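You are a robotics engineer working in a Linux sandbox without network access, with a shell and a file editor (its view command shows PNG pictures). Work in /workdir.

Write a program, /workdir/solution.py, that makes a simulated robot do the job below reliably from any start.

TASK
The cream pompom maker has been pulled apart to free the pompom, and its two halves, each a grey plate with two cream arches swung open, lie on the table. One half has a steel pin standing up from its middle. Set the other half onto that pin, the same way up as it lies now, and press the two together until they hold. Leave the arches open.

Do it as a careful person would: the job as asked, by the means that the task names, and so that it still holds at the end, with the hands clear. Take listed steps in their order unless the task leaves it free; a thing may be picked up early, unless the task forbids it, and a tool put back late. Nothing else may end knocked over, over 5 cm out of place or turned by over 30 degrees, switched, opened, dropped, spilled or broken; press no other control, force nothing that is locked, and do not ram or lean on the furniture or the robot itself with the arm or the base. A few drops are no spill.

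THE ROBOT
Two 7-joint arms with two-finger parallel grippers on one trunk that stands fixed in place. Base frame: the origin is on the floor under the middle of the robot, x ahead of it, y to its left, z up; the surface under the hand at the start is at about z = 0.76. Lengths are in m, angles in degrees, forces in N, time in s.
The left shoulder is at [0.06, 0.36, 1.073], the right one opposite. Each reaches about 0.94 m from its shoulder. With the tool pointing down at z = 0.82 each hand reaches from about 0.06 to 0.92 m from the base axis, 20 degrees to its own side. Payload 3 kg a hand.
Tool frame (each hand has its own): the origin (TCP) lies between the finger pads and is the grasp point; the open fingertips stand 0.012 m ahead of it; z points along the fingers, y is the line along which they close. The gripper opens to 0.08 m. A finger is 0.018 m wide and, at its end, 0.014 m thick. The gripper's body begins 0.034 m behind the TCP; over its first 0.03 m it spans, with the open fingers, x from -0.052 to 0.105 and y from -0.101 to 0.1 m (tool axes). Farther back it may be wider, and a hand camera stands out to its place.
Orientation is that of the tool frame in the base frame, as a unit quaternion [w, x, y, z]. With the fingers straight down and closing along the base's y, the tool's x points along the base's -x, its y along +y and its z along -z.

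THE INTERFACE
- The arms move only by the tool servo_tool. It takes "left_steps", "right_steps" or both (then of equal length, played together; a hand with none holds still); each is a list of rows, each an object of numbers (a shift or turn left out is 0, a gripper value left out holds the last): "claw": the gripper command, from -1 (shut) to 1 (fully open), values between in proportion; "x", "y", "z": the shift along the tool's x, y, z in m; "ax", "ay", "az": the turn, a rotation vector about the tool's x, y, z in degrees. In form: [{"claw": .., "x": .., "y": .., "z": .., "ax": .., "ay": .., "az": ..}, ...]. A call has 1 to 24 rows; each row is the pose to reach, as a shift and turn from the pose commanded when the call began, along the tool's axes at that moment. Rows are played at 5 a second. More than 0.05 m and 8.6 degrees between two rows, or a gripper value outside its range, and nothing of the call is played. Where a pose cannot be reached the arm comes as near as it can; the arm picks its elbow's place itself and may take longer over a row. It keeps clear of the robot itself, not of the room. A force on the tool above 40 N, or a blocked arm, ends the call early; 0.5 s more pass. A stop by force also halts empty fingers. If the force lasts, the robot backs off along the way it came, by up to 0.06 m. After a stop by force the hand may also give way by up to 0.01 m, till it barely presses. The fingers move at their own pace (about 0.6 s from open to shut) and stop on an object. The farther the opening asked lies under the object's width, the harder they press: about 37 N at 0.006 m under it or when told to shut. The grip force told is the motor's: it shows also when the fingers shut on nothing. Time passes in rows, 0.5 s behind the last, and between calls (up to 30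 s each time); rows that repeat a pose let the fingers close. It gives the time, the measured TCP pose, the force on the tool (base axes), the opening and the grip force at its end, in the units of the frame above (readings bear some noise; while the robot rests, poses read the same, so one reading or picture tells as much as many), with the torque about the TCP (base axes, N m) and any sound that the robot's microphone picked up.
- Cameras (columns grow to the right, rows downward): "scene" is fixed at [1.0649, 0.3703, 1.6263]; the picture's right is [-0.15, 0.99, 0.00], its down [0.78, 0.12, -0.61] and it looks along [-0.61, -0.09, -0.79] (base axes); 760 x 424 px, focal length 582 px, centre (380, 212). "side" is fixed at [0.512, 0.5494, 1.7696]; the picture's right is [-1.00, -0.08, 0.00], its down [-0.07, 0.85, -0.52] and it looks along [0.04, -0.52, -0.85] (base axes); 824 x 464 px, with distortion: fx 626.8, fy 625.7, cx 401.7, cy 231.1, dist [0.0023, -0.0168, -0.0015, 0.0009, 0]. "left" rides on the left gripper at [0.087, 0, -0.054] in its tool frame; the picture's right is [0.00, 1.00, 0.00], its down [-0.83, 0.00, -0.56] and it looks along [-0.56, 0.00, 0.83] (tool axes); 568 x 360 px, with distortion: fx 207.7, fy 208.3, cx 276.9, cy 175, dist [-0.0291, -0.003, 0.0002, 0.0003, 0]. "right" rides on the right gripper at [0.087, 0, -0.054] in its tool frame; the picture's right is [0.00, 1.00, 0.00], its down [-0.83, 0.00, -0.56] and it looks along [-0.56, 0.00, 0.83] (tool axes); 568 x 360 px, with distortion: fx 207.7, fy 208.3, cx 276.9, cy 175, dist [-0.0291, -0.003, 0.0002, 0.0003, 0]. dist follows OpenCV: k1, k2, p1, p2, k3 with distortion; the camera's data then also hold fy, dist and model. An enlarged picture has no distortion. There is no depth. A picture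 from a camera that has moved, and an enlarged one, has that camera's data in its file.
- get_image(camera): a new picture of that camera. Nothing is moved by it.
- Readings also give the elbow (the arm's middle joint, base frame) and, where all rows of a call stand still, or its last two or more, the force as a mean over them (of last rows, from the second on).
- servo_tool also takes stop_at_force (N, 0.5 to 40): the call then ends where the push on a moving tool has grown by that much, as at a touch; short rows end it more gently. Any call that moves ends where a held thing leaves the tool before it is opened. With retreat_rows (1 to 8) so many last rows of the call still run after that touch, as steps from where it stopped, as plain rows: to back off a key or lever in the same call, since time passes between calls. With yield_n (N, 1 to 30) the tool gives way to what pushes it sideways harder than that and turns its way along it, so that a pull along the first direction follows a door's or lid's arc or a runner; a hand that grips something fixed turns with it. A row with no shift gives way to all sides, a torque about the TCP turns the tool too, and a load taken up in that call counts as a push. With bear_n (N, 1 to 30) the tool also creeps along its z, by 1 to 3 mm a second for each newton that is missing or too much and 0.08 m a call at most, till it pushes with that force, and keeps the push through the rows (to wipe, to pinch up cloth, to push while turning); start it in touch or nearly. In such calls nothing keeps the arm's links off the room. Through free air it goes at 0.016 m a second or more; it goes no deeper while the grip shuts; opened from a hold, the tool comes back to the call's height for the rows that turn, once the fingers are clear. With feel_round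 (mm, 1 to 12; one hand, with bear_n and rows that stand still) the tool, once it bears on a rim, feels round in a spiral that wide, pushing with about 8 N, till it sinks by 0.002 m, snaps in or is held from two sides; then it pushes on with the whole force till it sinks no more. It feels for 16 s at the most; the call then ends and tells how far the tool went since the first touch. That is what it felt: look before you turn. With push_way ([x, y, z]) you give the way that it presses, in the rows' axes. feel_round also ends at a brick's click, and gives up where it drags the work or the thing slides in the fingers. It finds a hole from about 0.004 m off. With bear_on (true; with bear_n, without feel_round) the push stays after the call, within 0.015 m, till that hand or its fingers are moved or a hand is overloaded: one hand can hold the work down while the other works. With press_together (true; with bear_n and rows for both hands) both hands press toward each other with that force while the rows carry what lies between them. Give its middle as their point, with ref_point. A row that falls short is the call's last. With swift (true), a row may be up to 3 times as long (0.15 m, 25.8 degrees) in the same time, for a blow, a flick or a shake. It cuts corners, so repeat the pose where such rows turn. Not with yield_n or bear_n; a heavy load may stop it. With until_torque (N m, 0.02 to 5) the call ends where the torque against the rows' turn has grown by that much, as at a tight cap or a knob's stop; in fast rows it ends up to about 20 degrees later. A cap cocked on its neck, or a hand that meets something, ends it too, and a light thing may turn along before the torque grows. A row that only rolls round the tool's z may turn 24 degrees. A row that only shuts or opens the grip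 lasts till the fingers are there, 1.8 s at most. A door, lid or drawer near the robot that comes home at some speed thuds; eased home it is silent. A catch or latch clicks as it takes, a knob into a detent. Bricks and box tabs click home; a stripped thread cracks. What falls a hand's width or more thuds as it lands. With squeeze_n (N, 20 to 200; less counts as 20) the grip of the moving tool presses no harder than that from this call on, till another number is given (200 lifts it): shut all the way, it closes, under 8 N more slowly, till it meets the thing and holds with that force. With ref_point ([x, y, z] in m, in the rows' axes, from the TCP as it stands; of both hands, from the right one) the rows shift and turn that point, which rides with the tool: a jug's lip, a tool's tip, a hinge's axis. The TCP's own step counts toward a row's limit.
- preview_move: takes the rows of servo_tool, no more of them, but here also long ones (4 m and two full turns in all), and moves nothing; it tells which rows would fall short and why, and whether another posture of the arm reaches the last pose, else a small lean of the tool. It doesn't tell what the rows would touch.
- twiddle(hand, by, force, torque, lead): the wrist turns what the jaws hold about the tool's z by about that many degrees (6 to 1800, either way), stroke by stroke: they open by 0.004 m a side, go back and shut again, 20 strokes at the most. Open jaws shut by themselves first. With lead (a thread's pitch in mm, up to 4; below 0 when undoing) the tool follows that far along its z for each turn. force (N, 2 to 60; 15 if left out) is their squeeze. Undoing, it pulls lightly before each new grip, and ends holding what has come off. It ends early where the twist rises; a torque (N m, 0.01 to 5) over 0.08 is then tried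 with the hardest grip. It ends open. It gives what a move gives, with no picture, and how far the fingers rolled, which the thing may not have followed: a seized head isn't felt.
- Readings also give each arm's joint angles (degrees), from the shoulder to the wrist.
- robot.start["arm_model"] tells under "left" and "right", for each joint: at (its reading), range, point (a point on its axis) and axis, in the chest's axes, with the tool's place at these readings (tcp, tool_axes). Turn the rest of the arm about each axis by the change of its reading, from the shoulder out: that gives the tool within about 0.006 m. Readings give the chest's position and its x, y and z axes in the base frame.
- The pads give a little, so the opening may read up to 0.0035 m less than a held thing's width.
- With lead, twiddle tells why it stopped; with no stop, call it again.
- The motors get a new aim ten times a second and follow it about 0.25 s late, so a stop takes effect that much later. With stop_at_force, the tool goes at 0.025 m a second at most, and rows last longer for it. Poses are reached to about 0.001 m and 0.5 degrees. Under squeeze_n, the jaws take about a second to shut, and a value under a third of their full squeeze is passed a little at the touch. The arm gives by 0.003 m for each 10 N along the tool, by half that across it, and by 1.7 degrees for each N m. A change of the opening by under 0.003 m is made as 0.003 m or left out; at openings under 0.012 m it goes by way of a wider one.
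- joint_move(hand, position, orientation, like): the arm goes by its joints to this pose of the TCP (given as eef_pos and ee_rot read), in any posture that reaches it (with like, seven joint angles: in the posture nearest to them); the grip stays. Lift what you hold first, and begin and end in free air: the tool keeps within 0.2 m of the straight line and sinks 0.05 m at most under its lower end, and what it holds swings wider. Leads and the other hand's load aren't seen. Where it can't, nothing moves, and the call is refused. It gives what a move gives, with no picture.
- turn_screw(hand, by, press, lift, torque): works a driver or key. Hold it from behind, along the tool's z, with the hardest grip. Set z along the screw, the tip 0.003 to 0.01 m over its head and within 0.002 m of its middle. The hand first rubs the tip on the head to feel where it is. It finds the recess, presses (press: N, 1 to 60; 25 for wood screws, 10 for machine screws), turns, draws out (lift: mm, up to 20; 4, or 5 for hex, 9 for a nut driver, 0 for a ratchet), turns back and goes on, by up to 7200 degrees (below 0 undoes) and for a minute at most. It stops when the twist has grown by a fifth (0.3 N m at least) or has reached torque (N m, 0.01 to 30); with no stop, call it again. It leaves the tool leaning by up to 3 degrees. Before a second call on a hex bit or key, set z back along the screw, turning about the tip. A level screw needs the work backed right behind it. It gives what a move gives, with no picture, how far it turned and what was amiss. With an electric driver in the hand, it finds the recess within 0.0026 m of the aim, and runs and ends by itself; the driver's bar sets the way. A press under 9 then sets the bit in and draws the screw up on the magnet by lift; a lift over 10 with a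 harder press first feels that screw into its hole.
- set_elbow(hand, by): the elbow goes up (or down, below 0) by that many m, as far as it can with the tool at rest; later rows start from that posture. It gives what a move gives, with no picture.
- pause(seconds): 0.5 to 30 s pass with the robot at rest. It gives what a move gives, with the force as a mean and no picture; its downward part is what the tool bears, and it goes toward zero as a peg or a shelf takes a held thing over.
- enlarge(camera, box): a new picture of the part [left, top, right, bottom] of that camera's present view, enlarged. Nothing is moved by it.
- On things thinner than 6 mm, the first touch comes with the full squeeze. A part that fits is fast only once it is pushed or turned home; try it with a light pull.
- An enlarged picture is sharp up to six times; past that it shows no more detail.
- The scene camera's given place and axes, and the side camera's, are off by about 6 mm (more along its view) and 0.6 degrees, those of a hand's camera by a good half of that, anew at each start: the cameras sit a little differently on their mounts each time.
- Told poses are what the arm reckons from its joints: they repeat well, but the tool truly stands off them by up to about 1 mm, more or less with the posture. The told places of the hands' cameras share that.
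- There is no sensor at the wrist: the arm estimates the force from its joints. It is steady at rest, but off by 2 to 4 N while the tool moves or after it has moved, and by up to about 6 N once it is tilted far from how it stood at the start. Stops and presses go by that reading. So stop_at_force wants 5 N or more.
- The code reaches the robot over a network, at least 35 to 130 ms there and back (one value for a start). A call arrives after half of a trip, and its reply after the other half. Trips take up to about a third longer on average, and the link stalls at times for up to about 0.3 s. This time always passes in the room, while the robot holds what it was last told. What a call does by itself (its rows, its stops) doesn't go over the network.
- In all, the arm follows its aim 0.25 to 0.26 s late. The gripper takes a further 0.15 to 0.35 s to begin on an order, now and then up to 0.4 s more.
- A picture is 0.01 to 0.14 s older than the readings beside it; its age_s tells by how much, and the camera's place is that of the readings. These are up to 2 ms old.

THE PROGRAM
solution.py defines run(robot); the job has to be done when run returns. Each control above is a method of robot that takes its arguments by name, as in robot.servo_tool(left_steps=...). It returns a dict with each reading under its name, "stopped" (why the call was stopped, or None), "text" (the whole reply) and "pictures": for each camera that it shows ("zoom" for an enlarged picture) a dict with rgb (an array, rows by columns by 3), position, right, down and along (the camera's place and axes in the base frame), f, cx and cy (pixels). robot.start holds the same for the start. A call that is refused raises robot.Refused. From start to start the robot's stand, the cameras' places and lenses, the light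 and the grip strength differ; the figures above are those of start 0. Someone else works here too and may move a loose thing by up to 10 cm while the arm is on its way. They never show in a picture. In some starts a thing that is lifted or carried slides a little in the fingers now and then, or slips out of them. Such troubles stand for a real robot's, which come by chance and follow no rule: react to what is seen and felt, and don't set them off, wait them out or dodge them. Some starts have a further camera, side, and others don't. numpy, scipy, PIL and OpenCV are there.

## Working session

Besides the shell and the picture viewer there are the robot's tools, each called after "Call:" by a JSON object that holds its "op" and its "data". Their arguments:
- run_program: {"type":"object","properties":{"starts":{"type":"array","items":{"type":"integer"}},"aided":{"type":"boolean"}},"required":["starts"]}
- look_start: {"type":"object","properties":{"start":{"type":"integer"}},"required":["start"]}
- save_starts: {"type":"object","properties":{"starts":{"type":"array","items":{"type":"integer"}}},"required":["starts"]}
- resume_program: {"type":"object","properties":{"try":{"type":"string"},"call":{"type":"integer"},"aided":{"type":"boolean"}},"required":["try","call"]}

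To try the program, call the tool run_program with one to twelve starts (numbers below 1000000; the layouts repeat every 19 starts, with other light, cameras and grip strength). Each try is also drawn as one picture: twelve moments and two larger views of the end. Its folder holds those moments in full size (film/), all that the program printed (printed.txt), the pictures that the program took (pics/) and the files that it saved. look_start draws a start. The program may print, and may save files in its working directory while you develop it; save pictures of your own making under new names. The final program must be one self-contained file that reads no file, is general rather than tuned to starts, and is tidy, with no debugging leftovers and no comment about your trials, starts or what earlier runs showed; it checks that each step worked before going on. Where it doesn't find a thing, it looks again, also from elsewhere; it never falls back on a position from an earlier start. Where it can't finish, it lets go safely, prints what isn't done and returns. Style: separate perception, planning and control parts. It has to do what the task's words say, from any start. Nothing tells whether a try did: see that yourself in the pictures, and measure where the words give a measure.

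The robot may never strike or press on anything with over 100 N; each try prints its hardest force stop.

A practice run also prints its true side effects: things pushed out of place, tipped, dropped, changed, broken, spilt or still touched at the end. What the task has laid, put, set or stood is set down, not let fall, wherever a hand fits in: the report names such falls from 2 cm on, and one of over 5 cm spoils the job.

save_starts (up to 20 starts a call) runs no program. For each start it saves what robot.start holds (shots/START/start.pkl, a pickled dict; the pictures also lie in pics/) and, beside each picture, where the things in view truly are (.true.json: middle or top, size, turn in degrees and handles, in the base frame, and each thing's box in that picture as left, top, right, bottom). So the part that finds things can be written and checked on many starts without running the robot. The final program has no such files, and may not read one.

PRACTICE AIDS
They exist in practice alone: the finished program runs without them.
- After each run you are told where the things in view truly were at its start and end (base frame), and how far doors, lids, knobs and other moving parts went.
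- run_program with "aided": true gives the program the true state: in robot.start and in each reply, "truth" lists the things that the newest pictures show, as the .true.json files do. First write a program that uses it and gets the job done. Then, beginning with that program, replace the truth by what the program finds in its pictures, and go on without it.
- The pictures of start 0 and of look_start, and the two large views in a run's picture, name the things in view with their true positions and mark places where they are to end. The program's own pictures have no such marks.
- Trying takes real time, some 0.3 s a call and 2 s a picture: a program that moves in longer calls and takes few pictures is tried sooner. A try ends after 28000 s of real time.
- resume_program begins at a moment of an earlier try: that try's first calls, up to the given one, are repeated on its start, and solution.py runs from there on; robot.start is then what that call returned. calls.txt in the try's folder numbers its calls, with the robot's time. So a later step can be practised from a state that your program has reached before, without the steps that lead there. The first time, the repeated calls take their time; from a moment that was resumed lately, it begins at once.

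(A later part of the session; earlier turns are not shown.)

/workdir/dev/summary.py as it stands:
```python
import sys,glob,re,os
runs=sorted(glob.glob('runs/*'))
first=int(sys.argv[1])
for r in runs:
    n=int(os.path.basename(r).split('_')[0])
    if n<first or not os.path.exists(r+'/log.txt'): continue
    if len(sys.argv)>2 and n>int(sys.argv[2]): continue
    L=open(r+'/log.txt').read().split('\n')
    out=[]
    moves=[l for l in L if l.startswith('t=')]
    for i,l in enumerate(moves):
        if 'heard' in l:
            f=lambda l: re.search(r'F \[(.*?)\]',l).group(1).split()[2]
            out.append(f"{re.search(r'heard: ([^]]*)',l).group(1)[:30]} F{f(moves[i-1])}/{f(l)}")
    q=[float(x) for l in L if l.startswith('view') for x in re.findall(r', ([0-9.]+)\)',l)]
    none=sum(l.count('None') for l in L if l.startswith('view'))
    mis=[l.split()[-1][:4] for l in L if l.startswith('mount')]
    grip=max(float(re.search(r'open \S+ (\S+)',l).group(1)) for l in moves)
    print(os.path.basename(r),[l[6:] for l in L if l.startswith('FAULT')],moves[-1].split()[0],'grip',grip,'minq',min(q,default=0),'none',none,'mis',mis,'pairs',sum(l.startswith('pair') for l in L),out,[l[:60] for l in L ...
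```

Call:
{"op": "run_program", "data": {"starts": [0,1,2,3,4,5,6,8]}}

```text
start 0: the program ran to its end; ended at 93 s after 65 calls; force stops 0; side effects: none; picture: runs/017_start0/film.png
truly, at the start (base frame, m): cream first upper arch middle [0.605, -0.123, 0.765], turned to 172.0 degrees (shut 0.0, open 180.0); pompom maker half middle [0.6, -0.04, 0.768], turned -90.0 degrees; cream second upper arch middle [0.597, 0.043, 0.765], turned to 168.0 degrees (shut 0.0, open 180.0); orange first upper arch middle [0.599, 0.604, 0.781], turned to 0.0 degrees (shut 0.0, open 180.0); comb middle [0.575, 0.78, 0.762], turned -82.0 degrees; orange first lower arch middle [0.599, 0.604, 0.772], turned to 0.0 degrees (shut 0.0, open 180.0); pompom maker half middle [0.615, 0.605, 0.785], turned -98.0 degrees; pompom hanging loop middle [0.725, 0.049, 0.765]; pompom maker middle [0.615, 0.605, 0.768], turned -98.0 degrees; pompom middle [0.709, 0.098, 0.786]; orange second upper arch middle [0.631, 0.606, 0.781], turned to -0.0 degrees (shut 0.0, open 180.0); loose yarn middle [0.707, -0.321, 0.773]; orange second lower arch middle [0.631, 0.606, 0.772], turned to -0.0 degrees (shut 0.0, open 180.0); cream second lower arch middle [0.639, 0.16, 0.772], turned to 168.0 degrees (shut 0.0, open 180.0); pompom maker half middle [0.6, 0.46, 0.785], turned -78.0 degrees; red first upper arch middle [0.594, 0.455, 0.782], turned to 0.0 degrees (shut 0.0, open 180.0)
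truly, at the end (base frame, m): pompom maker half middle [0.722, 0.164, 0.785], turned 6.0 degrees; pompom middle [0.709, 0.098, 0.786]; pompom maker middle [0.722, 0.164, 0.768], turned 1.0 degrees; cream first upper arch middle [0.804, 0.179, 0.781], turned to 172.1 degrees (shut 0.0, open 180.0); cream second upper arch middle [0.64, 0.152, 0.781], turned to 168.1 degrees (shut 0.0, open 180.0); cream first lower arch middle [0.805, 0.172, 0.772], turned to 172.0 degrees (shut 0.0, open 180.0); cream second lower arch middle [0.639, 0.16, 0.772], turned to 168.0 degrees (shut 0.0, open 180.0); long pompom tie middle [0.759, 0.094, 0.765]; short pompom tie middle [0.755, 0.094, 0.763]; yarn snippet middle [0.758, 0.248, 0.761], turned -98.0 degrees; pompom hanging loop middle [0.725, 0.049, 0.765]; pompom tie middle [0.718, 0.405, 0.764]; cereal bowl middle [0.97, 0.09, 0.794], turned -90.0 degrees; index card middle [0.575, -0.455, 0.761], turned -87.0 degrees; pompom middle [0.746, 0.452, 0.78]; ink pad middle [0.615, -0.6, 0.768], turned -90.0 degrees
truly, parts that move: cream first upper arch turns from 0 (shut) to 180 (open) degrees: 172 at the start, 172 to 172.1 on the way, 172.1 at the end; cream second upper arch turns from 0 (shut) to 180 (open) degrees: 168 at the start, 168 to 168.1 on the way, 168.1 at the end; orange first upper arch turns from 0 (shut) to 180 (open) degrees: 0 at the start, 0 to 0 on the way, 0 at the end; orange first lower arch turns from 0 (shut) to 180 (open) degrees: 0 at the start, 0 to 0 on the way, 0 at the end; orange second upper arch turns from 0 (shut) to 180 (open) degrees: -0 at the start, -0 to -0 on the way, -0 at the end; orange second lower arch turns from 0 (shut) to 180 (open) degrees: -0 at the start, -0 to -0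 on the way, -0 at the end; cream second lower arch turns from 0 (shut) to 180 (open) degrees: 168 at the start, 168 to 168 on the way, 168 at the end; red first upper arch turns from 0 (shut) to 180 (open) degrees: 0 at the start, 0 to 0 on the way, 0 at the end
Setback: the halves do not hold together.
Done: the halves are pressed together and hold.

start 1: the program ran to its end; ended at 84 s after 57 calls; force stops 0; side effects: none; picture: runs/017_start1/film.png
truly, at the start (base frame, m): cream second lower arch middle [0.689, 0.11, 0.772], turned to 168.0 degrees (shut 0.0, open 180.0); loose yarn middle [0.757, -0.371, 0.773]; cream first upper arch middle [0.655, -0.173, 0.765], turned to 172.0 degrees (shut 0.0, open 180.0); cream second upper arch middle [0.647, -0.007, 0.765], turned to 168.0 degrees (shut 0.0, open 180.0); red first upper arch middle [0.644, 0.405, 0.782], turned to 0.0 degrees (shut 0.0, open 180.0); pompom maker half middle [0.65, 0.41, 0.785], turned -78.0 degrees; red first lower arch middle [0.644, 0.405, 0.771], turned to 0.0 degrees (shut 0.0, open 180.0); red second upper arch middle [0.656, 0.415, 0.782], turned to -0.0 degrees (shut 0.0, open 180.0); pompom maker middle [0.65, 0.41, 0.768], turned -78.0 degrees; red second lower arch middle [0.656, 0.415, 0.771], turned to -0.0 degrees (shut 0.0, open 180.0); pompom middle [0.759, 0.048, 0.786]; pompom maker half middle [0.65, -0.09, 0.768], turned -90.0 degrees; index card middle [0.625, -0.505, 0.761], turned -87.0 degrees; pompom maker middle [0.772, 0.114, 0.768], turned 1.0 degrees; rubber stamp middle [0.73, -0.545, 0.798], turned -84.0 degrees; yarn winder spindle middle [0.825, -0.535, 0.83], turned to 0.0 degrees (shut 0.0, open 360.0)
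truly, at the end (base frame, m): pompom maker half middle [0.774, 0.114, 0.785], turned 1.0 degrees; pompom middle [0.759, 0.048, 0.786]; pompom maker middle [0.774, 0.114, 0.768], turned 1.0 degrees; cream second upper arch middle [0.691, 0.11, 0.781], turned to 168.0 degrees (shut 0.0, open 180.0); cream first upper arch middle [0.857, 0.121, 0.781], turned to 172.0 degrees (shut 0.0, open 180.0); cream second lower arch middle [0.691, 0.11, 0.772], turned to 168.0 degrees (shut 0.0, open 180.0); cream first lower arch middle [0.857, 0.121, 0.772], turned to 172.0 degrees (shut 0.0, open 180.0); long pompom tie middle [0.809, 0.044, 0.765]; short pompom tie middle [0.805, 0.044, 0.763]; yarn snippet middle [0.808, 0.198, 0.761], turned -98.0 degrees; pompom hanging loop middle [0.775, -0.001, 0.765]; pompom tie middle [0.768, 0.355, 0.764]; cereal bowl middle [1.02, 0.04, 0.794], turned -90.0 degrees; pompom middle [0.796, 0.402, 0.78]; index card middle [0.625, -0.505, 0.761], turned -87.0 degrees; pompom maker half middle [0.65, 0.41, 0.785], turned -78.0 degrees
truly, parts that move: cream second lower arch turns from 0 (shut) to 180 (open) degrees: 168 at the start, 168 to 168 on the way, 168 at the end; cream first upper arch turns from 0 (shut) to 180 (open) degrees: 172 at the start, 172 to 172 on the way, 172 at the end; cream second upper arch turns from 0 (shut) to 180 (open) degrees: 168 at the start, 168 to 168 on the way, 168 at the end; red first upper arch turns from 0 (shut) to 180 (open) degrees: 0 at the start, 0 to 0 on the way, 0 at the end; red first lower arch turns from 0 (shut) to 180 (open) degrees: 0 at the start, 0 to 0 on the way, 0 at the end; red second upper arch turns from 0 (shut) to 180 (open) degrees: -0 at the start, -0 to -0 on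 the way, -0 at the end; red second lower arch turns from 0 (shut) to 180 (open) degrees: -0 at the start, -0 to -0 on the way, -0 at the end; yarn winder spindle turns from 0 (shut) to 360 (open) degrees: 0 at the start, 0 to 0 on the way, 0 at the end
Done: the halves are pressed together and hold.

start 2: the program ran to its end; ended at 117 s after 81 calls; force stops 0; side effects: none; picture: runs/017_start2/film.png
truly, at the start (base frame, m): cream first upper arch middle [0.705, -0.173, 0.765], turned to 172.0 degrees (shut 0.0, open 180.0); pompom maker half middle [0.7, -0.09, 0.768], turned -90.0 degrees; pompom maker half middle [0.7, 0.41, 0.785], turned -78.0 degrees; red first upper arch middle [0.694, 0.405, 0.782], turned to 0.0 degrees (shut 0.0, open 180.0); red first lower arch middle [0.694, 0.405, 0.771], turned to 0.0 degrees (shut 0.0, open 180.0); index card middle [0.675, -0.505, 0.761], turned -87.0 degrees; red second upper arch middle [0.706, 0.415, 0.782], turned to -0.0 degrees (shut 0.0, open 180.0); loose yarn middle [0.807, -0.371, 0.773]; cream second upper arch middle [0.697, -0.007, 0.765], turned to 168.0 degrees (shut 0.0, open 180.0); red second lower arch middle [0.706, 0.415, 0.771], turned to -0.0 degrees (shut 0.0, open 180.0); pompom maker middle [0.7, 0.41, 0.768], turned -78.0 degrees; cream second lower arch middle [0.739, 0.11, 0.772], turned to 168.0 degrees (shut 0.0, open 180.0); yarn snippet middle [0.77, 0.35, 0.761], turned 4.0 degrees; rubber stamp middle [0.78, -0.545, 0.798], turned -84.0 degrees; orange first upper arch middle [0.699, 0.554, 0.781], turned to 0.0 degrees (shut 0.0, open 180.0); pompom tie middle [0.819, 0.355, 0.764]
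truly, at the end (base frame, m): cream pompom maker pin middle [0.822, 0.115, 0.781], turned to 1.5 degrees (shut 0.0, open 360.0); pompom maker half middle [0.822, 0.115, 0.785], turned 1.0 degrees; pompom middle [0.809, 0.048, 0.786]; pompom maker middle [0.822, 0.115, 0.768], turned 0.0 degrees; cream second upper arch middle [0.739, 0.111, 0.781], turned to 168.0 degrees (shut 0.0, open 180.0); cream first upper arch middle [0.905, 0.121, 0.781], turned to 171.9 degrees (shut 0.0, open 180.0); cream second lower arch middle [0.739, 0.112, 0.772], turned to 168.0 degrees (shut 0.0, open 180.0); cream first lower arch middle [0.905, 0.121, 0.772], turned to 172.0 degrees (shut 0.0, open 180.0); long pompom tie middle [0.859, 0.044, 0.765]; short pompom tie middle [0.855, 0.044, 0.763]; yarn snippet middle [0.858, 0.198, 0.761], turned -98.0 degrees; pompom hanging loop middle [0.825, -0.001, 0.765]; pompom tie middle [0.819, 0.355, 0.764]; yarn snippet middle [0.77, 0.35, 0.761], turned 4.0 degrees; cereal bowl middle [1.07, 0.04, 0.794], turned -90.0 degrees; pompom middle [0.846, 0.402, 0.78]
truly, parts that move: cream first upper arch turns from 0 (shut) to 180 (open) degrees: 172 at the start, 171.9 to 172 on the way, 171.9 at the end; red first upper arch turns from 0 (shut) to 180 (open) degrees: 0 at the start, 0 to 0 on the way, 0 at the end; red first lower arch turns from 0 (shut) to 180 (open) degrees: 0 at the start, 0 to 0 on the way, 0 at the end; red second upper arch turns from 0 (shut) to 180 (open) degrees: -0 at the start, -0 to -0 on the way, -0 at the end; cream second upper arch turns from 0 (shut) to 180 (open) degrees: 168 at the start, 168 to 168 on the way, 168 at the end; red second lower arch turns from 0 (shut) to 180 (open) degrees: -0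 at the start, -0 to -0 on the way, -0 at the end; cream second lower arch turns from 0 (shut) to 180 (open) degrees: 168 at the start, 168 to 168 on the way, 168 at the end; orange first upper arch turns from 0 (shut) to 180 (open) degrees: 0 at the start, 0 to 0 on the way, 0 at the end
Setback: the half has slipped out of the fingers.
Done: the halves are pressed together and hold.

start 3: the program ran to its end; ended at 129 s after 84 calls; force stops 0; side effects: none; picture: runs/017_start3/film.png
truly, at the start (base frame, m): cream second lower arch middle [0.639, 0.16, 0.772], turned to 168.0 degrees (shut 0.0, open 180.0); cream first upper arch middle [0.605, -0.123, 0.765], turned to 172.0 degrees (shut 0.0, open 180.0); pompom maker half middle [0.6, -0.04, 0.768], turned -90.0 degrees; pompom maker middle [0.722, 0.164, 0.768], turned 1.0 degrees; pompom middle [0.709, 0.098, 0.786]; yarn snippet middle [0.67, 0.4, 0.761], turned 4.0 degrees; pompom maker half middle [0.6, 0.46, 0.785], turned -78.0 degrees; red first upper arch middle [0.594, 0.455, 0.782], turned to 0.0 degrees (shut 0.0, open 180.0); red first lower arch middle [0.594, 0.455, 0.771], turned to 0.0 degrees (shut 0.0, open 180.0); red second upper arch middle [0.606, 0.465, 0.782], turned to -0.0 degrees (shut 0.0, open 180.0); cream second upper arch middle [0.597, 0.043, 0.765], turned to 168.0 degrees (shut 0.0, open 180.0); pompom tie middle [0.719, 0.405, 0.764]; red second lower arch middle [0.606, 0.465, 0.771], turned to -0.0 degrees (shut 0.0, open 180.0); pompom maker middle [0.6, 0.46, 0.768], turned -78.0 degrees; loose yarn middle [0.707, -0.321, 0.773]; cream first lower arch middle [0.805, 0.171, 0.772], turned to 172.0 degrees (shut 0.0, open 180.0)
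truly, at the end (base frame, m): pompom maker half middle [0.722, 0.165, 0.785], turned 1.0 degrees; pompom middle [0.709, 0.098, 0.786]; pompom maker middle [0.722, 0.165, 0.768], turned 0.0 degrees; cream second upper arch middle [0.639, 0.165, 0.781], turned to 163.2 degrees (shut 0.0, open 180.0); cream first upper arch middle [0.804, 0.177, 0.781], turned to 179.9 degrees (shut 0.0, open 180.0); cream second lower arch middle [0.639, 0.162, 0.772], turned to 168.0 degrees (shut 0.0, open 180.0); cream first lower arch middle [0.805, 0.171, 0.772], turned to 172.0 degrees (shut 0.0, open 180.0); long pompom tie middle [0.759, 0.094, 0.765]; short pompom tie middle [0.755, 0.094, 0.763]; yarn snippet middle [0.758, 0.248, 0.761], turned -98.0 degrees; pompom hanging loop middle [0.726, 0.049, 0.765]; pompom tie middle [0.719, 0.405, 0.764]; yarn snippet middle [0.67, 0.4, 0.761], turned 4.0 degrees; cereal bowl middle [0.97, 0.09, 0.794], turned -90.0 degrees; index card middle [0.575, -0.455, 0.761], turned -87.0 degrees; pompom middle [0.746, 0.452, 0.78]
truly, parts that move: cream second lower arch turns from 0 (shut) to 180 (open) degrees: 168 at the start, 168 to 168 on the way, 168 at the end; cream first upper arch turns from 0 (shut) to 180 (open) degrees: 172 at the start, 172 to 180 on the way, 179.9 at the end; red first upper arch turns from 0 (shut) to 180 (open) degrees: 0 at the start, 0 to 0 on the way, 0 at the end; red first lower arch turns from 0 (shut) to 180 (open) degrees: 0 at the start, 0 to 0 on the way, 0 at the end; red second upper arch turns from 0 (shut) to 180 (open) degrees: -0 at the start, -0 to -0 on the way, -0 at the end; cream second upper arch turns from 0 (shut) to 180 (open) degrees: 168 at the start, 163.2 to 168 on the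 way, 163.2 at the end; red second lower arch turns from 0 (shut) to 180 (open) degrees: -0 at the start, -0 to -0 on the way, -0 at the end; cream first lower arch turns from 0 (shut) to 180 (open) degrees: 172 at the start, 172 to 172 on the way, 172 at the end
Setback: the half has slipped out of the fingers.
Done: the halves are pressed together and hold.

start 4: the program ran to its end; ended at 103 s after 69 calls; force stops 0; side effects: none; picture: runs/017_start4/film.png
truly, at the start (base frame, m): cream second lower arch middle [0.689, 0.11, 0.772], turned to 168.0 degrees (shut 0.0, open 180.0); pompom maker half middle [0.65, 0.41, 0.785], turned -78.0 degrees; red first upper arch middle [0.644, 0.405, 0.782], turned to 0.0 degrees (shut 0.0, open 180.0); red first lower arch middle [0.644, 0.405, 0.771], turned to 0.0 degrees (shut 0.0, open 180.0); red second upper arch middle [0.656, 0.415, 0.782], turned to -0.0 degrees (shut 0.0, open 180.0); pompom maker middle [0.772, 0.114, 0.768], turned 1.0 degrees; red second lower arch middle [0.656, 0.415, 0.771], turned to -0.0 degrees (shut 0.0, open 180.0); pompom middle [0.759, 0.048, 0.786]; pompom maker middle [0.65, 0.41, 0.768], turned -78.0 degrees; pompom tie middle [0.769, 0.355, 0.764]; cream first upper arch middle [0.655, -0.173, 0.765], turned to 172.0 degrees (shut 0.0, open 180.0); pompom maker half middle [0.65, -0.09, 0.768], turned -90.0 degrees; cream second upper arch middle [0.647, -0.007, 0.765], turned to 168.0 degrees (shut 0.0, open 180.0); pompom middle [0.796, 0.402, 0.78]; cream first lower arch middle [0.855, 0.121, 0.772], turned to 172.0 degrees (shut 0.0, open 180.0); short pompom tie middle [0.805, 0.044, 0.763]
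truly, at the end (base frame, m): pompom maker half middle [0.77, 0.116, 0.785], turned 0.0 degrees; pompom middle [0.759, 0.048, 0.786]; pompom maker middle [0.77, 0.116, 0.768], turned 2.0 degrees; cream second upper arch middle [0.687, 0.113, 0.781], turned to 168.1 degrees (shut 0.0, open 180.0); cream first upper arch middle [0.853, 0.122, 0.781], turned to 171.9 degrees (shut 0.0, open 180.0); cream second lower arch middle [0.687, 0.111, 0.772], turned to 168.0 degrees (shut 0.0, open 180.0); cream first lower arch middle [0.853, 0.124, 0.772], turned to 172.0 degrees (shut 0.0, open 180.0); long pompom tie middle [0.809, 0.044, 0.765]; short pompom tie middle [0.805, 0.044, 0.763]; pompom hanging loop middle [0.775, -0.001, 0.765]; pompom tie middle [0.769, 0.355, 0.764]; yarn snippet middle [0.72, 0.35, 0.761], turned 4.0 degrees; cereal bowl middle [1.02, 0.04, 0.794], turned -90.0 degrees; pompom middle [0.796, 0.402, 0.78]; index card middle [0.625, -0.505, 0.761], turned -87.0 degrees; pompom maker half middle [0.65, 0.41, 0.785], turned -78.0 degrees
truly, parts that move: cream second lower arch turns from 0 (shut) to 180 (open) degrees: 168 at the start, 168 to 168 on the way, 168 at the end; red first upper arch turns from 0 (shut) to 180 (open) degrees: 0 at the start, 0 to 0 on the way, 0 at the end; red first lower arch turns from 0 (shut) to 180 (open) degrees: 0 at the start, 0 to 0 on the way, 0 at the end; red second upper arch turns from 0 (shut) to 180 (open) degrees: -0 at the start, -0 to -0 on the way, -0 at the end; red second lower arch turns from 0 (shut) to 180 (open) degrees: -0 at the start, -0 to -0 on the way, -0 at the end; cream first upper arch turns from 0 (shut) to 180 (open) degrees: 172 at the start, 171.9 to 172 on the way,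 171.9 at the end; cream second upper arch turns from 0 (shut) to 180 (open) degrees: 168 at the start, 168 to 168.1 on the way, 168.1 at the end; cream first lower arch turns from 0 (shut) to 180 (open) degrees: 172 at the start, 172 to 172 on the way, 172 at the end
Setback: the half has slipped out of the fingers.
Done: the halves are pressed together and hold.

start 5: the program ran to its end; ended at 87 s after 59 calls; force stops 0; side effects: none; picture: runs/017_start5/film.png
truly, at the start (base frame, m): cream first upper arch middle [0.705, -0.173, 0.765], turned to 172.0 degrees (shut 0.0, open 180.0); pompom maker half middle [0.7, -0.09, 0.768], turned -90.0 degrees; cream second upper arch middle [0.697, -0.007, 0.765], turned to 168.0 degrees (shut 0.0, open 180.0); red first upper arch middle [0.694, 0.405, 0.782], turned to 0.0 degrees (shut 0.0, open 180.0); pompom maker half middle [0.7, 0.41, 0.785], turned -78.0 degrees; red first lower arch middle [0.694, 0.405, 0.771], turned to 0.0 degrees (shut 0.0, open 180.0); cream second lower arch middle [0.739, 0.11, 0.772], turned to 168.0 degrees (shut 0.0, open 180.0); red second upper arch middle [0.706, 0.415, 0.782], turned to -0.0 degrees (shut 0.0, open 180.0); pompom maker middle [0.7, 0.41, 0.768], turned -78.0 degrees; red second lower arch middle [0.706, 0.415, 0.771], turned to -0.0 degrees (shut 0.0, open 180.0); loose yarn middle [0.807, -0.371, 0.773]; pompom maker middle [0.822, 0.114, 0.768], turned 1.0 degrees; pompom tie middle [0.819, 0.355, 0.764]; pompom middle [0.809, 0.048, 0.786]; pompom hanging loop middle [0.825, -0.001, 0.765]; index card middle [0.675, -0.505, 0.761], turned -87.0 degrees
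truly, at the end (base frame, m): pompom maker half middle [0.822, 0.115, 0.785], turned -4.0 degrees; pompom middle [0.809, 0.048, 0.786]; pompom maker middle [0.822, 0.115, 0.768], turned 0.0 degrees; cream second upper arch middle [0.739, 0.117, 0.781], turned to 168.0 degrees (shut 0.0, open 180.0); cream first upper arch middle [0.905, 0.115, 0.781], turned to 172.0 degrees (shut 0.0, open 180.0); cream second lower arch middle [0.739, 0.112, 0.772], turned to 168.0 degrees (shut 0.0, open 180.0); cream first lower arch middle [0.905, 0.121, 0.772], turned to 172.0 degrees (shut 0.0, open 180.0); long pompom tie middle [0.859, 0.044, 0.765]; short pompom tie middle [0.855, 0.044, 0.763]; yarn snippet middle [0.858, 0.198, 0.761], turned -98.0 degrees; pompom hanging loop middle [0.825, -0.001, 0.765]; pompom tie middle [0.819, 0.355, 0.764]; yarn snippet middle [0.77, 0.35, 0.761], turned 4.0 degrees; cereal bowl middle [1.07, 0.04, 0.794], turned -90.0 degrees; pompom middle [0.846, 0.402, 0.78]; pompom maker half middle [0.7, 0.41, 0.785], turned -78.0 degrees
truly, parts that move: cream first upper arch turns from 0 (shut) to 180 (open) degrees: 172 at the start, 172 to 172 on the way, 172 at the end; cream second upper arch turns from 0 (shut) to 180 (open) degrees: 168 at the start, 168 to 168 on the way, 168 at the end; red first upper arch turns from 0 (shut) to 180 (open) degrees: 0 at the start, 0 to 0 on the way, 0 at the end; red first lower arch turns from 0 (shut) to 180 (open) degrees: 0 at the start, 0 to 0 on the way, 0 at the end; cream second lower arch turns from 0 (shut) to 180 (open) degrees: 168 at the start, 168 to 168 on the way, 168 at the end; red second upper arch turns from 0 (shut) to 180 (open) degrees: -0 at the start, -0 to -0 on the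 way, -0 at the end; red second lower arch turns from 0 (shut) to 180 (open) degrees: -0 at the start, -0 to -0 on the way, -0 at the end; orange first upper arch turns from 0 (shut) to 180 (open) degrees: 0 at the start, 0 to 0 on the way, 0 at the end
Done: the halves are pressed together and hold.

start 6: the program ran to its end; ended at 158 s after 105 calls; force stops 0; side effects: none; picture: runs/017_start6/film.png
truly, at the start (base frame, m): cream first upper arch middle [0.605, -0.123, 0.765], turned to 172.0 degrees (shut 0.0, open 180.0); pompom maker half middle [0.6, 0.46, 0.785], turned -78.0 degrees; pompom maker half middle [0.6, -0.04, 0.768], turned -90.0 degrees; red first upper arch middle [0.594, 0.455, 0.782], turned to 0.0 degrees (shut 0.0, open 180.0); red second upper arch middle [0.606, 0.465, 0.782], turned to -0.0 degrees (shut 0.0, open 180.0); red first lower arch middle [0.594, 0.455, 0.771], turned to 0.0 degrees (shut 0.0, open 180.0); red second lower arch middle [0.606, 0.465, 0.771], turned to -0.0 degrees (shut 0.0, open 180.0); cream second upper arch middle [0.597, 0.043, 0.765], turned to 168.0 degrees (shut 0.0, open 180.0); pompom tie middle [0.719, 0.405, 0.764]; pompom middle [0.746, 0.452, 0.78]; loose yarn middle [0.707, -0.321, 0.773]; cream second lower arch middle [0.639, 0.16, 0.772], turned to 168.0 degrees (shut 0.0, open 180.0); pompom maker half middle [0.615, 0.605, 0.785], turned -98.0 degrees; orange first upper arch middle [0.599, 0.604, 0.781], turned to 0.0 degrees (shut 0.0, open 180.0); orange first lower arch middle [0.599, 0.604, 0.772], turned to 0.0 degrees (shut 0.0, open 180.0); orange second upper arch middle [0.631, 0.606, 0.781], turned to -0.0 degrees (shut 0.0, open 180.0)
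truly, at the end (base frame, m): pompom maker half middle [0.722, 0.164, 0.785], turned 2.0 degrees; pompom middle [0.709, 0.098, 0.786]; pompom maker middle [0.722, 0.164, 0.768], turned 1.0 degrees; cream first upper arch middle [0.805, 0.172, 0.781], turned to 171.4 degrees (shut 0.0, open 180.0); cream second upper arch middle [0.639, 0.158, 0.781], turned to 170.4 degrees (shut 0.0, open 180.0); cream first lower arch middle [0.805, 0.171, 0.772], turned to 171.2 degrees (shut 0.0, open 180.0); cream second lower arch middle [0.639, 0.16, 0.772], turned to 168.5 degrees (shut 0.0, open 180.0); long pompom tie middle [0.759, 0.094, 0.765]; short pompom tie middle [0.755, 0.094, 0.763]; yarn snippet middle [0.758, 0.248, 0.761], turned -98.0 degrees; pompom hanging loop middle [0.725, 0.049, 0.765]; pompom tie middle [0.719, 0.405, 0.764]; yarn snippet middle [0.67, 0.4, 0.761], turned 4.0 degrees; cereal bowl middle [0.97, 0.09, 0.794], turned -90.0 degrees; index card middle [0.575, -0.455, 0.761], turned -87.0 degrees; pompom middle [0.746, 0.452, 0.78]
truly, parts that move: cream first upper arch turns from 0 (shut) to 180 (open) degrees: 172 at the start, 171.4 to 172 on the way, 171.4 at the end; red first upper arch turns from 0 (shut) to 180 (open) degrees: 0 at the start, 0 to 0 on the way, 0 at the end; red second upper arch turns from 0 (shut) to 180 (open) degrees: -0 at the start, -0 to -0 on the way, -0 at the end; red first lower arch turns from 0 (shut) to 180 (open) degrees: 0 at the start, 0 to 0 on the way, 0 at the end; red second lower arch turns from 0 (shut) to 180 (open) degrees: -0 at the start, -0 to -0 on the way, -0 at the end; cream second upper arch turns from 0 (shut) to 180 (open) degrees: 168 at the start, 168 to 170.4 on the way,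 170.4 at the end; cream second lower arch turns from 0 (shut) to 180 (open) degrees: 168 at the start, 168 to 168.5 on the way, 168.5 at the end; orange first upper arch turns from 0 (shut) to 180 (open) degrees: 0 at the start, 0 to 0 on the way, 0 at the end
Setback: the half has slipped out of the fingers.
Setback: the fingers touched something on their way down.
Done: the halves are pressed together and hold.

start 8: the program ran to its end; ended at 84 s after 57 calls; force stops 0; side effects: none; picture: runs/017_start8/film.png
truly, at the start (base frame, m): pompom maker half middle [0.7, 0.41, 0.785], turned -78.0 degrees; red first upper arch middle [0.694, 0.405, 0.782], turned to 0.0 degrees (shut 0.0, open 180.0); red second upper arch middle [0.706, 0.415, 0.782], turned to -0.0 degrees (shut 0.0, open 180.0); red first lower arch middle [0.694, 0.405, 0.771], turned to 0.0 degrees (shut 0.0, open 180.0); red second lower arch middle [0.706, 0.415, 0.771], turned to -0.0 degrees (shut 0.0, open 180.0); cream first upper arch middle [0.705, -0.173, 0.765], turned to 172.0 degrees (shut 0.0, open 180.0); pompom maker middle [0.7, 0.41, 0.768], turned -78.0 degrees; yarn snippet middle [0.77, 0.35, 0.761], turned 4.0 degrees; pompom maker half middle [0.7, -0.09, 0.768], turned -90.0 degrees; pompom tie middle [0.819, 0.355, 0.764]; cream second lower arch middle [0.739, 0.11, 0.772], turned to 168.0 degrees (shut 0.0, open 180.0); loose yarn middle [0.807, -0.371, 0.773]; pompom middle [0.846, 0.402, 0.78]; pompom maker half middle [0.715, 0.555, 0.785], turned -98.0 degrees; orange first upper arch middle [0.699, 0.554, 0.781], turned to 0.0 degrees (shut 0.0, open 180.0); index card middle [0.675, -0.505, 0.761], turned -87.0 degrees
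truly, at the end (base frame, m): pompom maker half middle [0.822, 0.114, 0.785], turned -1.0 degrees; pompom middle [0.809, 0.048, 0.786]; pompom maker middle [0.822, 0.114, 0.768], turned 1.0 degrees; cream second upper arch middle [0.739, 0.112, 0.781], turned to 167.9 degrees (shut 0.0, open 180.0); cream first upper arch middle [0.905, 0.118, 0.781], turned to 171.9 degrees (shut 0.0, open 180.0); cream second lower arch middle [0.739, 0.11, 0.772], turned to 168.0 degrees (shut 0.0, open 180.0); cream first lower arch middle [0.905, 0.12, 0.772], turned to 172.0 degrees (shut 0.0, open 180.0); long pompom tie middle [0.859, 0.044, 0.765]; short pompom tie middle [0.855, 0.044, 0.763]; yarn snippet middle [0.858, 0.198, 0.761], turned -98.0 degrees; pompom hanging loop middle [0.825, -0.001, 0.765]; pompom tie middle [0.819, 0.355, 0.764]; yarn snippet middle [0.77, 0.35, 0.761], turned 4.0 degrees; cereal bowl middle [1.07, 0.04, 0.794], turned -90.0 degrees; pompom middle [0.846, 0.402, 0.78]; pompom maker half middle [0.7, 0.41, 0.785], turned -78.0 degrees
truly, parts that move: red first upper arch turns from 0 (shut) to 180 (open) degrees: 0 at the start, 0 to 0 on the way, 0 at the end; red second upper arch turns from 0 (shut) to 180 (open) degrees: -0 at the start, -0 to -0 on the way, -0 at the end; red first lower arch turns from 0 (shut) to 180 (open) degrees: 0 at the start, 0 to 0 on the way, 0 at the end; red second lower arch turns from 0 (shut) to 180 (open) degrees: -0 at the start, -0 to -0 on the way, -0 at the end; cream first upper arch turns from 0 (shut) to 180 (open) degrees: 172 at the start, 171.9 to 172 on the way, 171.9 at the end; cream second lower arch turns from 0 (shut) to 180 (open) degrees: 168 at the start, 168 to 168 on the way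, 168 at the end; orange first upper arch turns from 0 (shut) to 180 (open) degrees: 0 at the start, 0 to 0 on the way, 0 at the end; orange first lower arch turns from 0 (shut) to 180 (open) degrees: 0 at the start, 0 to 0 on the way, 0 at the end
Setback: the left arm did not get where it was sent.
Done: the halves are pressed together and hold.
```

```bash
cd /workdir; python3 dev/summary.py 17; grep -h ^pull runs/017*/log.txt | tr '\n' ' '
```

```text
017_start0 ["('weak',)"] t=92.8 grip 37.3 minq 0.53 none 0 mis ['1.67'] pairs 9 ["snap' F18.9/23."] ['Setback: the halves do not hold together.', 'Done: the halves are pressed together and hold.']
017_start1 ["('miss', 2.5, 0)"] t=84.4 grip 40.5 minq 0.77 none 0 mis ['1.55'] pairs 5 ["snap' F17.5/19.4"] ['Done: the halves are pressed together and hold.']
017_start2 ["('drop', 0.3)"] t=117.1 grip 33.2 minq 0.83 none 0 mis ['1.37'] pairs 5 ["snap' F18.8/20.7"] ['Setback: the half has slipped out of the fingers.', 'Done: the halves are pressed together and hold.']
017_start3 ["('drop', 0.65)"] t=129.2 grip 43.3 minq 0.49 none 0 mis ['1.24'] pairs 5 ["snap' F21.8/23.5"] ['Setback: the half has slipped out of the fingers.', 'Done: the halves are pressed together and hold.']
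017_start4 ["('drop', 1.0)"] t=102.8 grip 47.4 minq 0.78 none 0 mis ['1.31'] pairs 2 ["snap' F22.6/23.9"] ['Setback: the half has slipped out of the fingers.', 'Done: the halves are pressed together and hold.']
017_start5 ["('dropon',)"] t=86.8 grip 38.6 minq 0.81 none 0 mis ['1.46'] pairs 5 ["snap' F23.5/24.7"] ['Done: the halves are pressed together and hold.']
017_start6 ["('dropnear', 3, 2, 4)"] t=158.1 grip 49.1 minq 0.54 none 0 mis ['0.97'] pairs 8 ["snap' F25.1/26.9"] ['Setback: the half has slipped out of the fingers.', 'Setback: the fingers touched something on their way down.', 'Done: the halves are pressed together and hold.']
017_start8 ["('loose', 50, -80, 20)"] t=83.8 grip 36.7 minq 0.62 none 0 mis ['1.31'] pairs 5 ["snap' F19.1/20.5"] ['Setback: the left arm did not get where it was sent.', 'Done: the halves are pressed together and hold.']
pull [3.5 1. ] pull [0.1 2.6] pull [0.5 3. ] pull [0.4 1.9] pull [0.4 2.5] pull [0.4 2.5] pull [0.4 2.9] pull [0.6 2.2] pull [0.4 3.1] 
```

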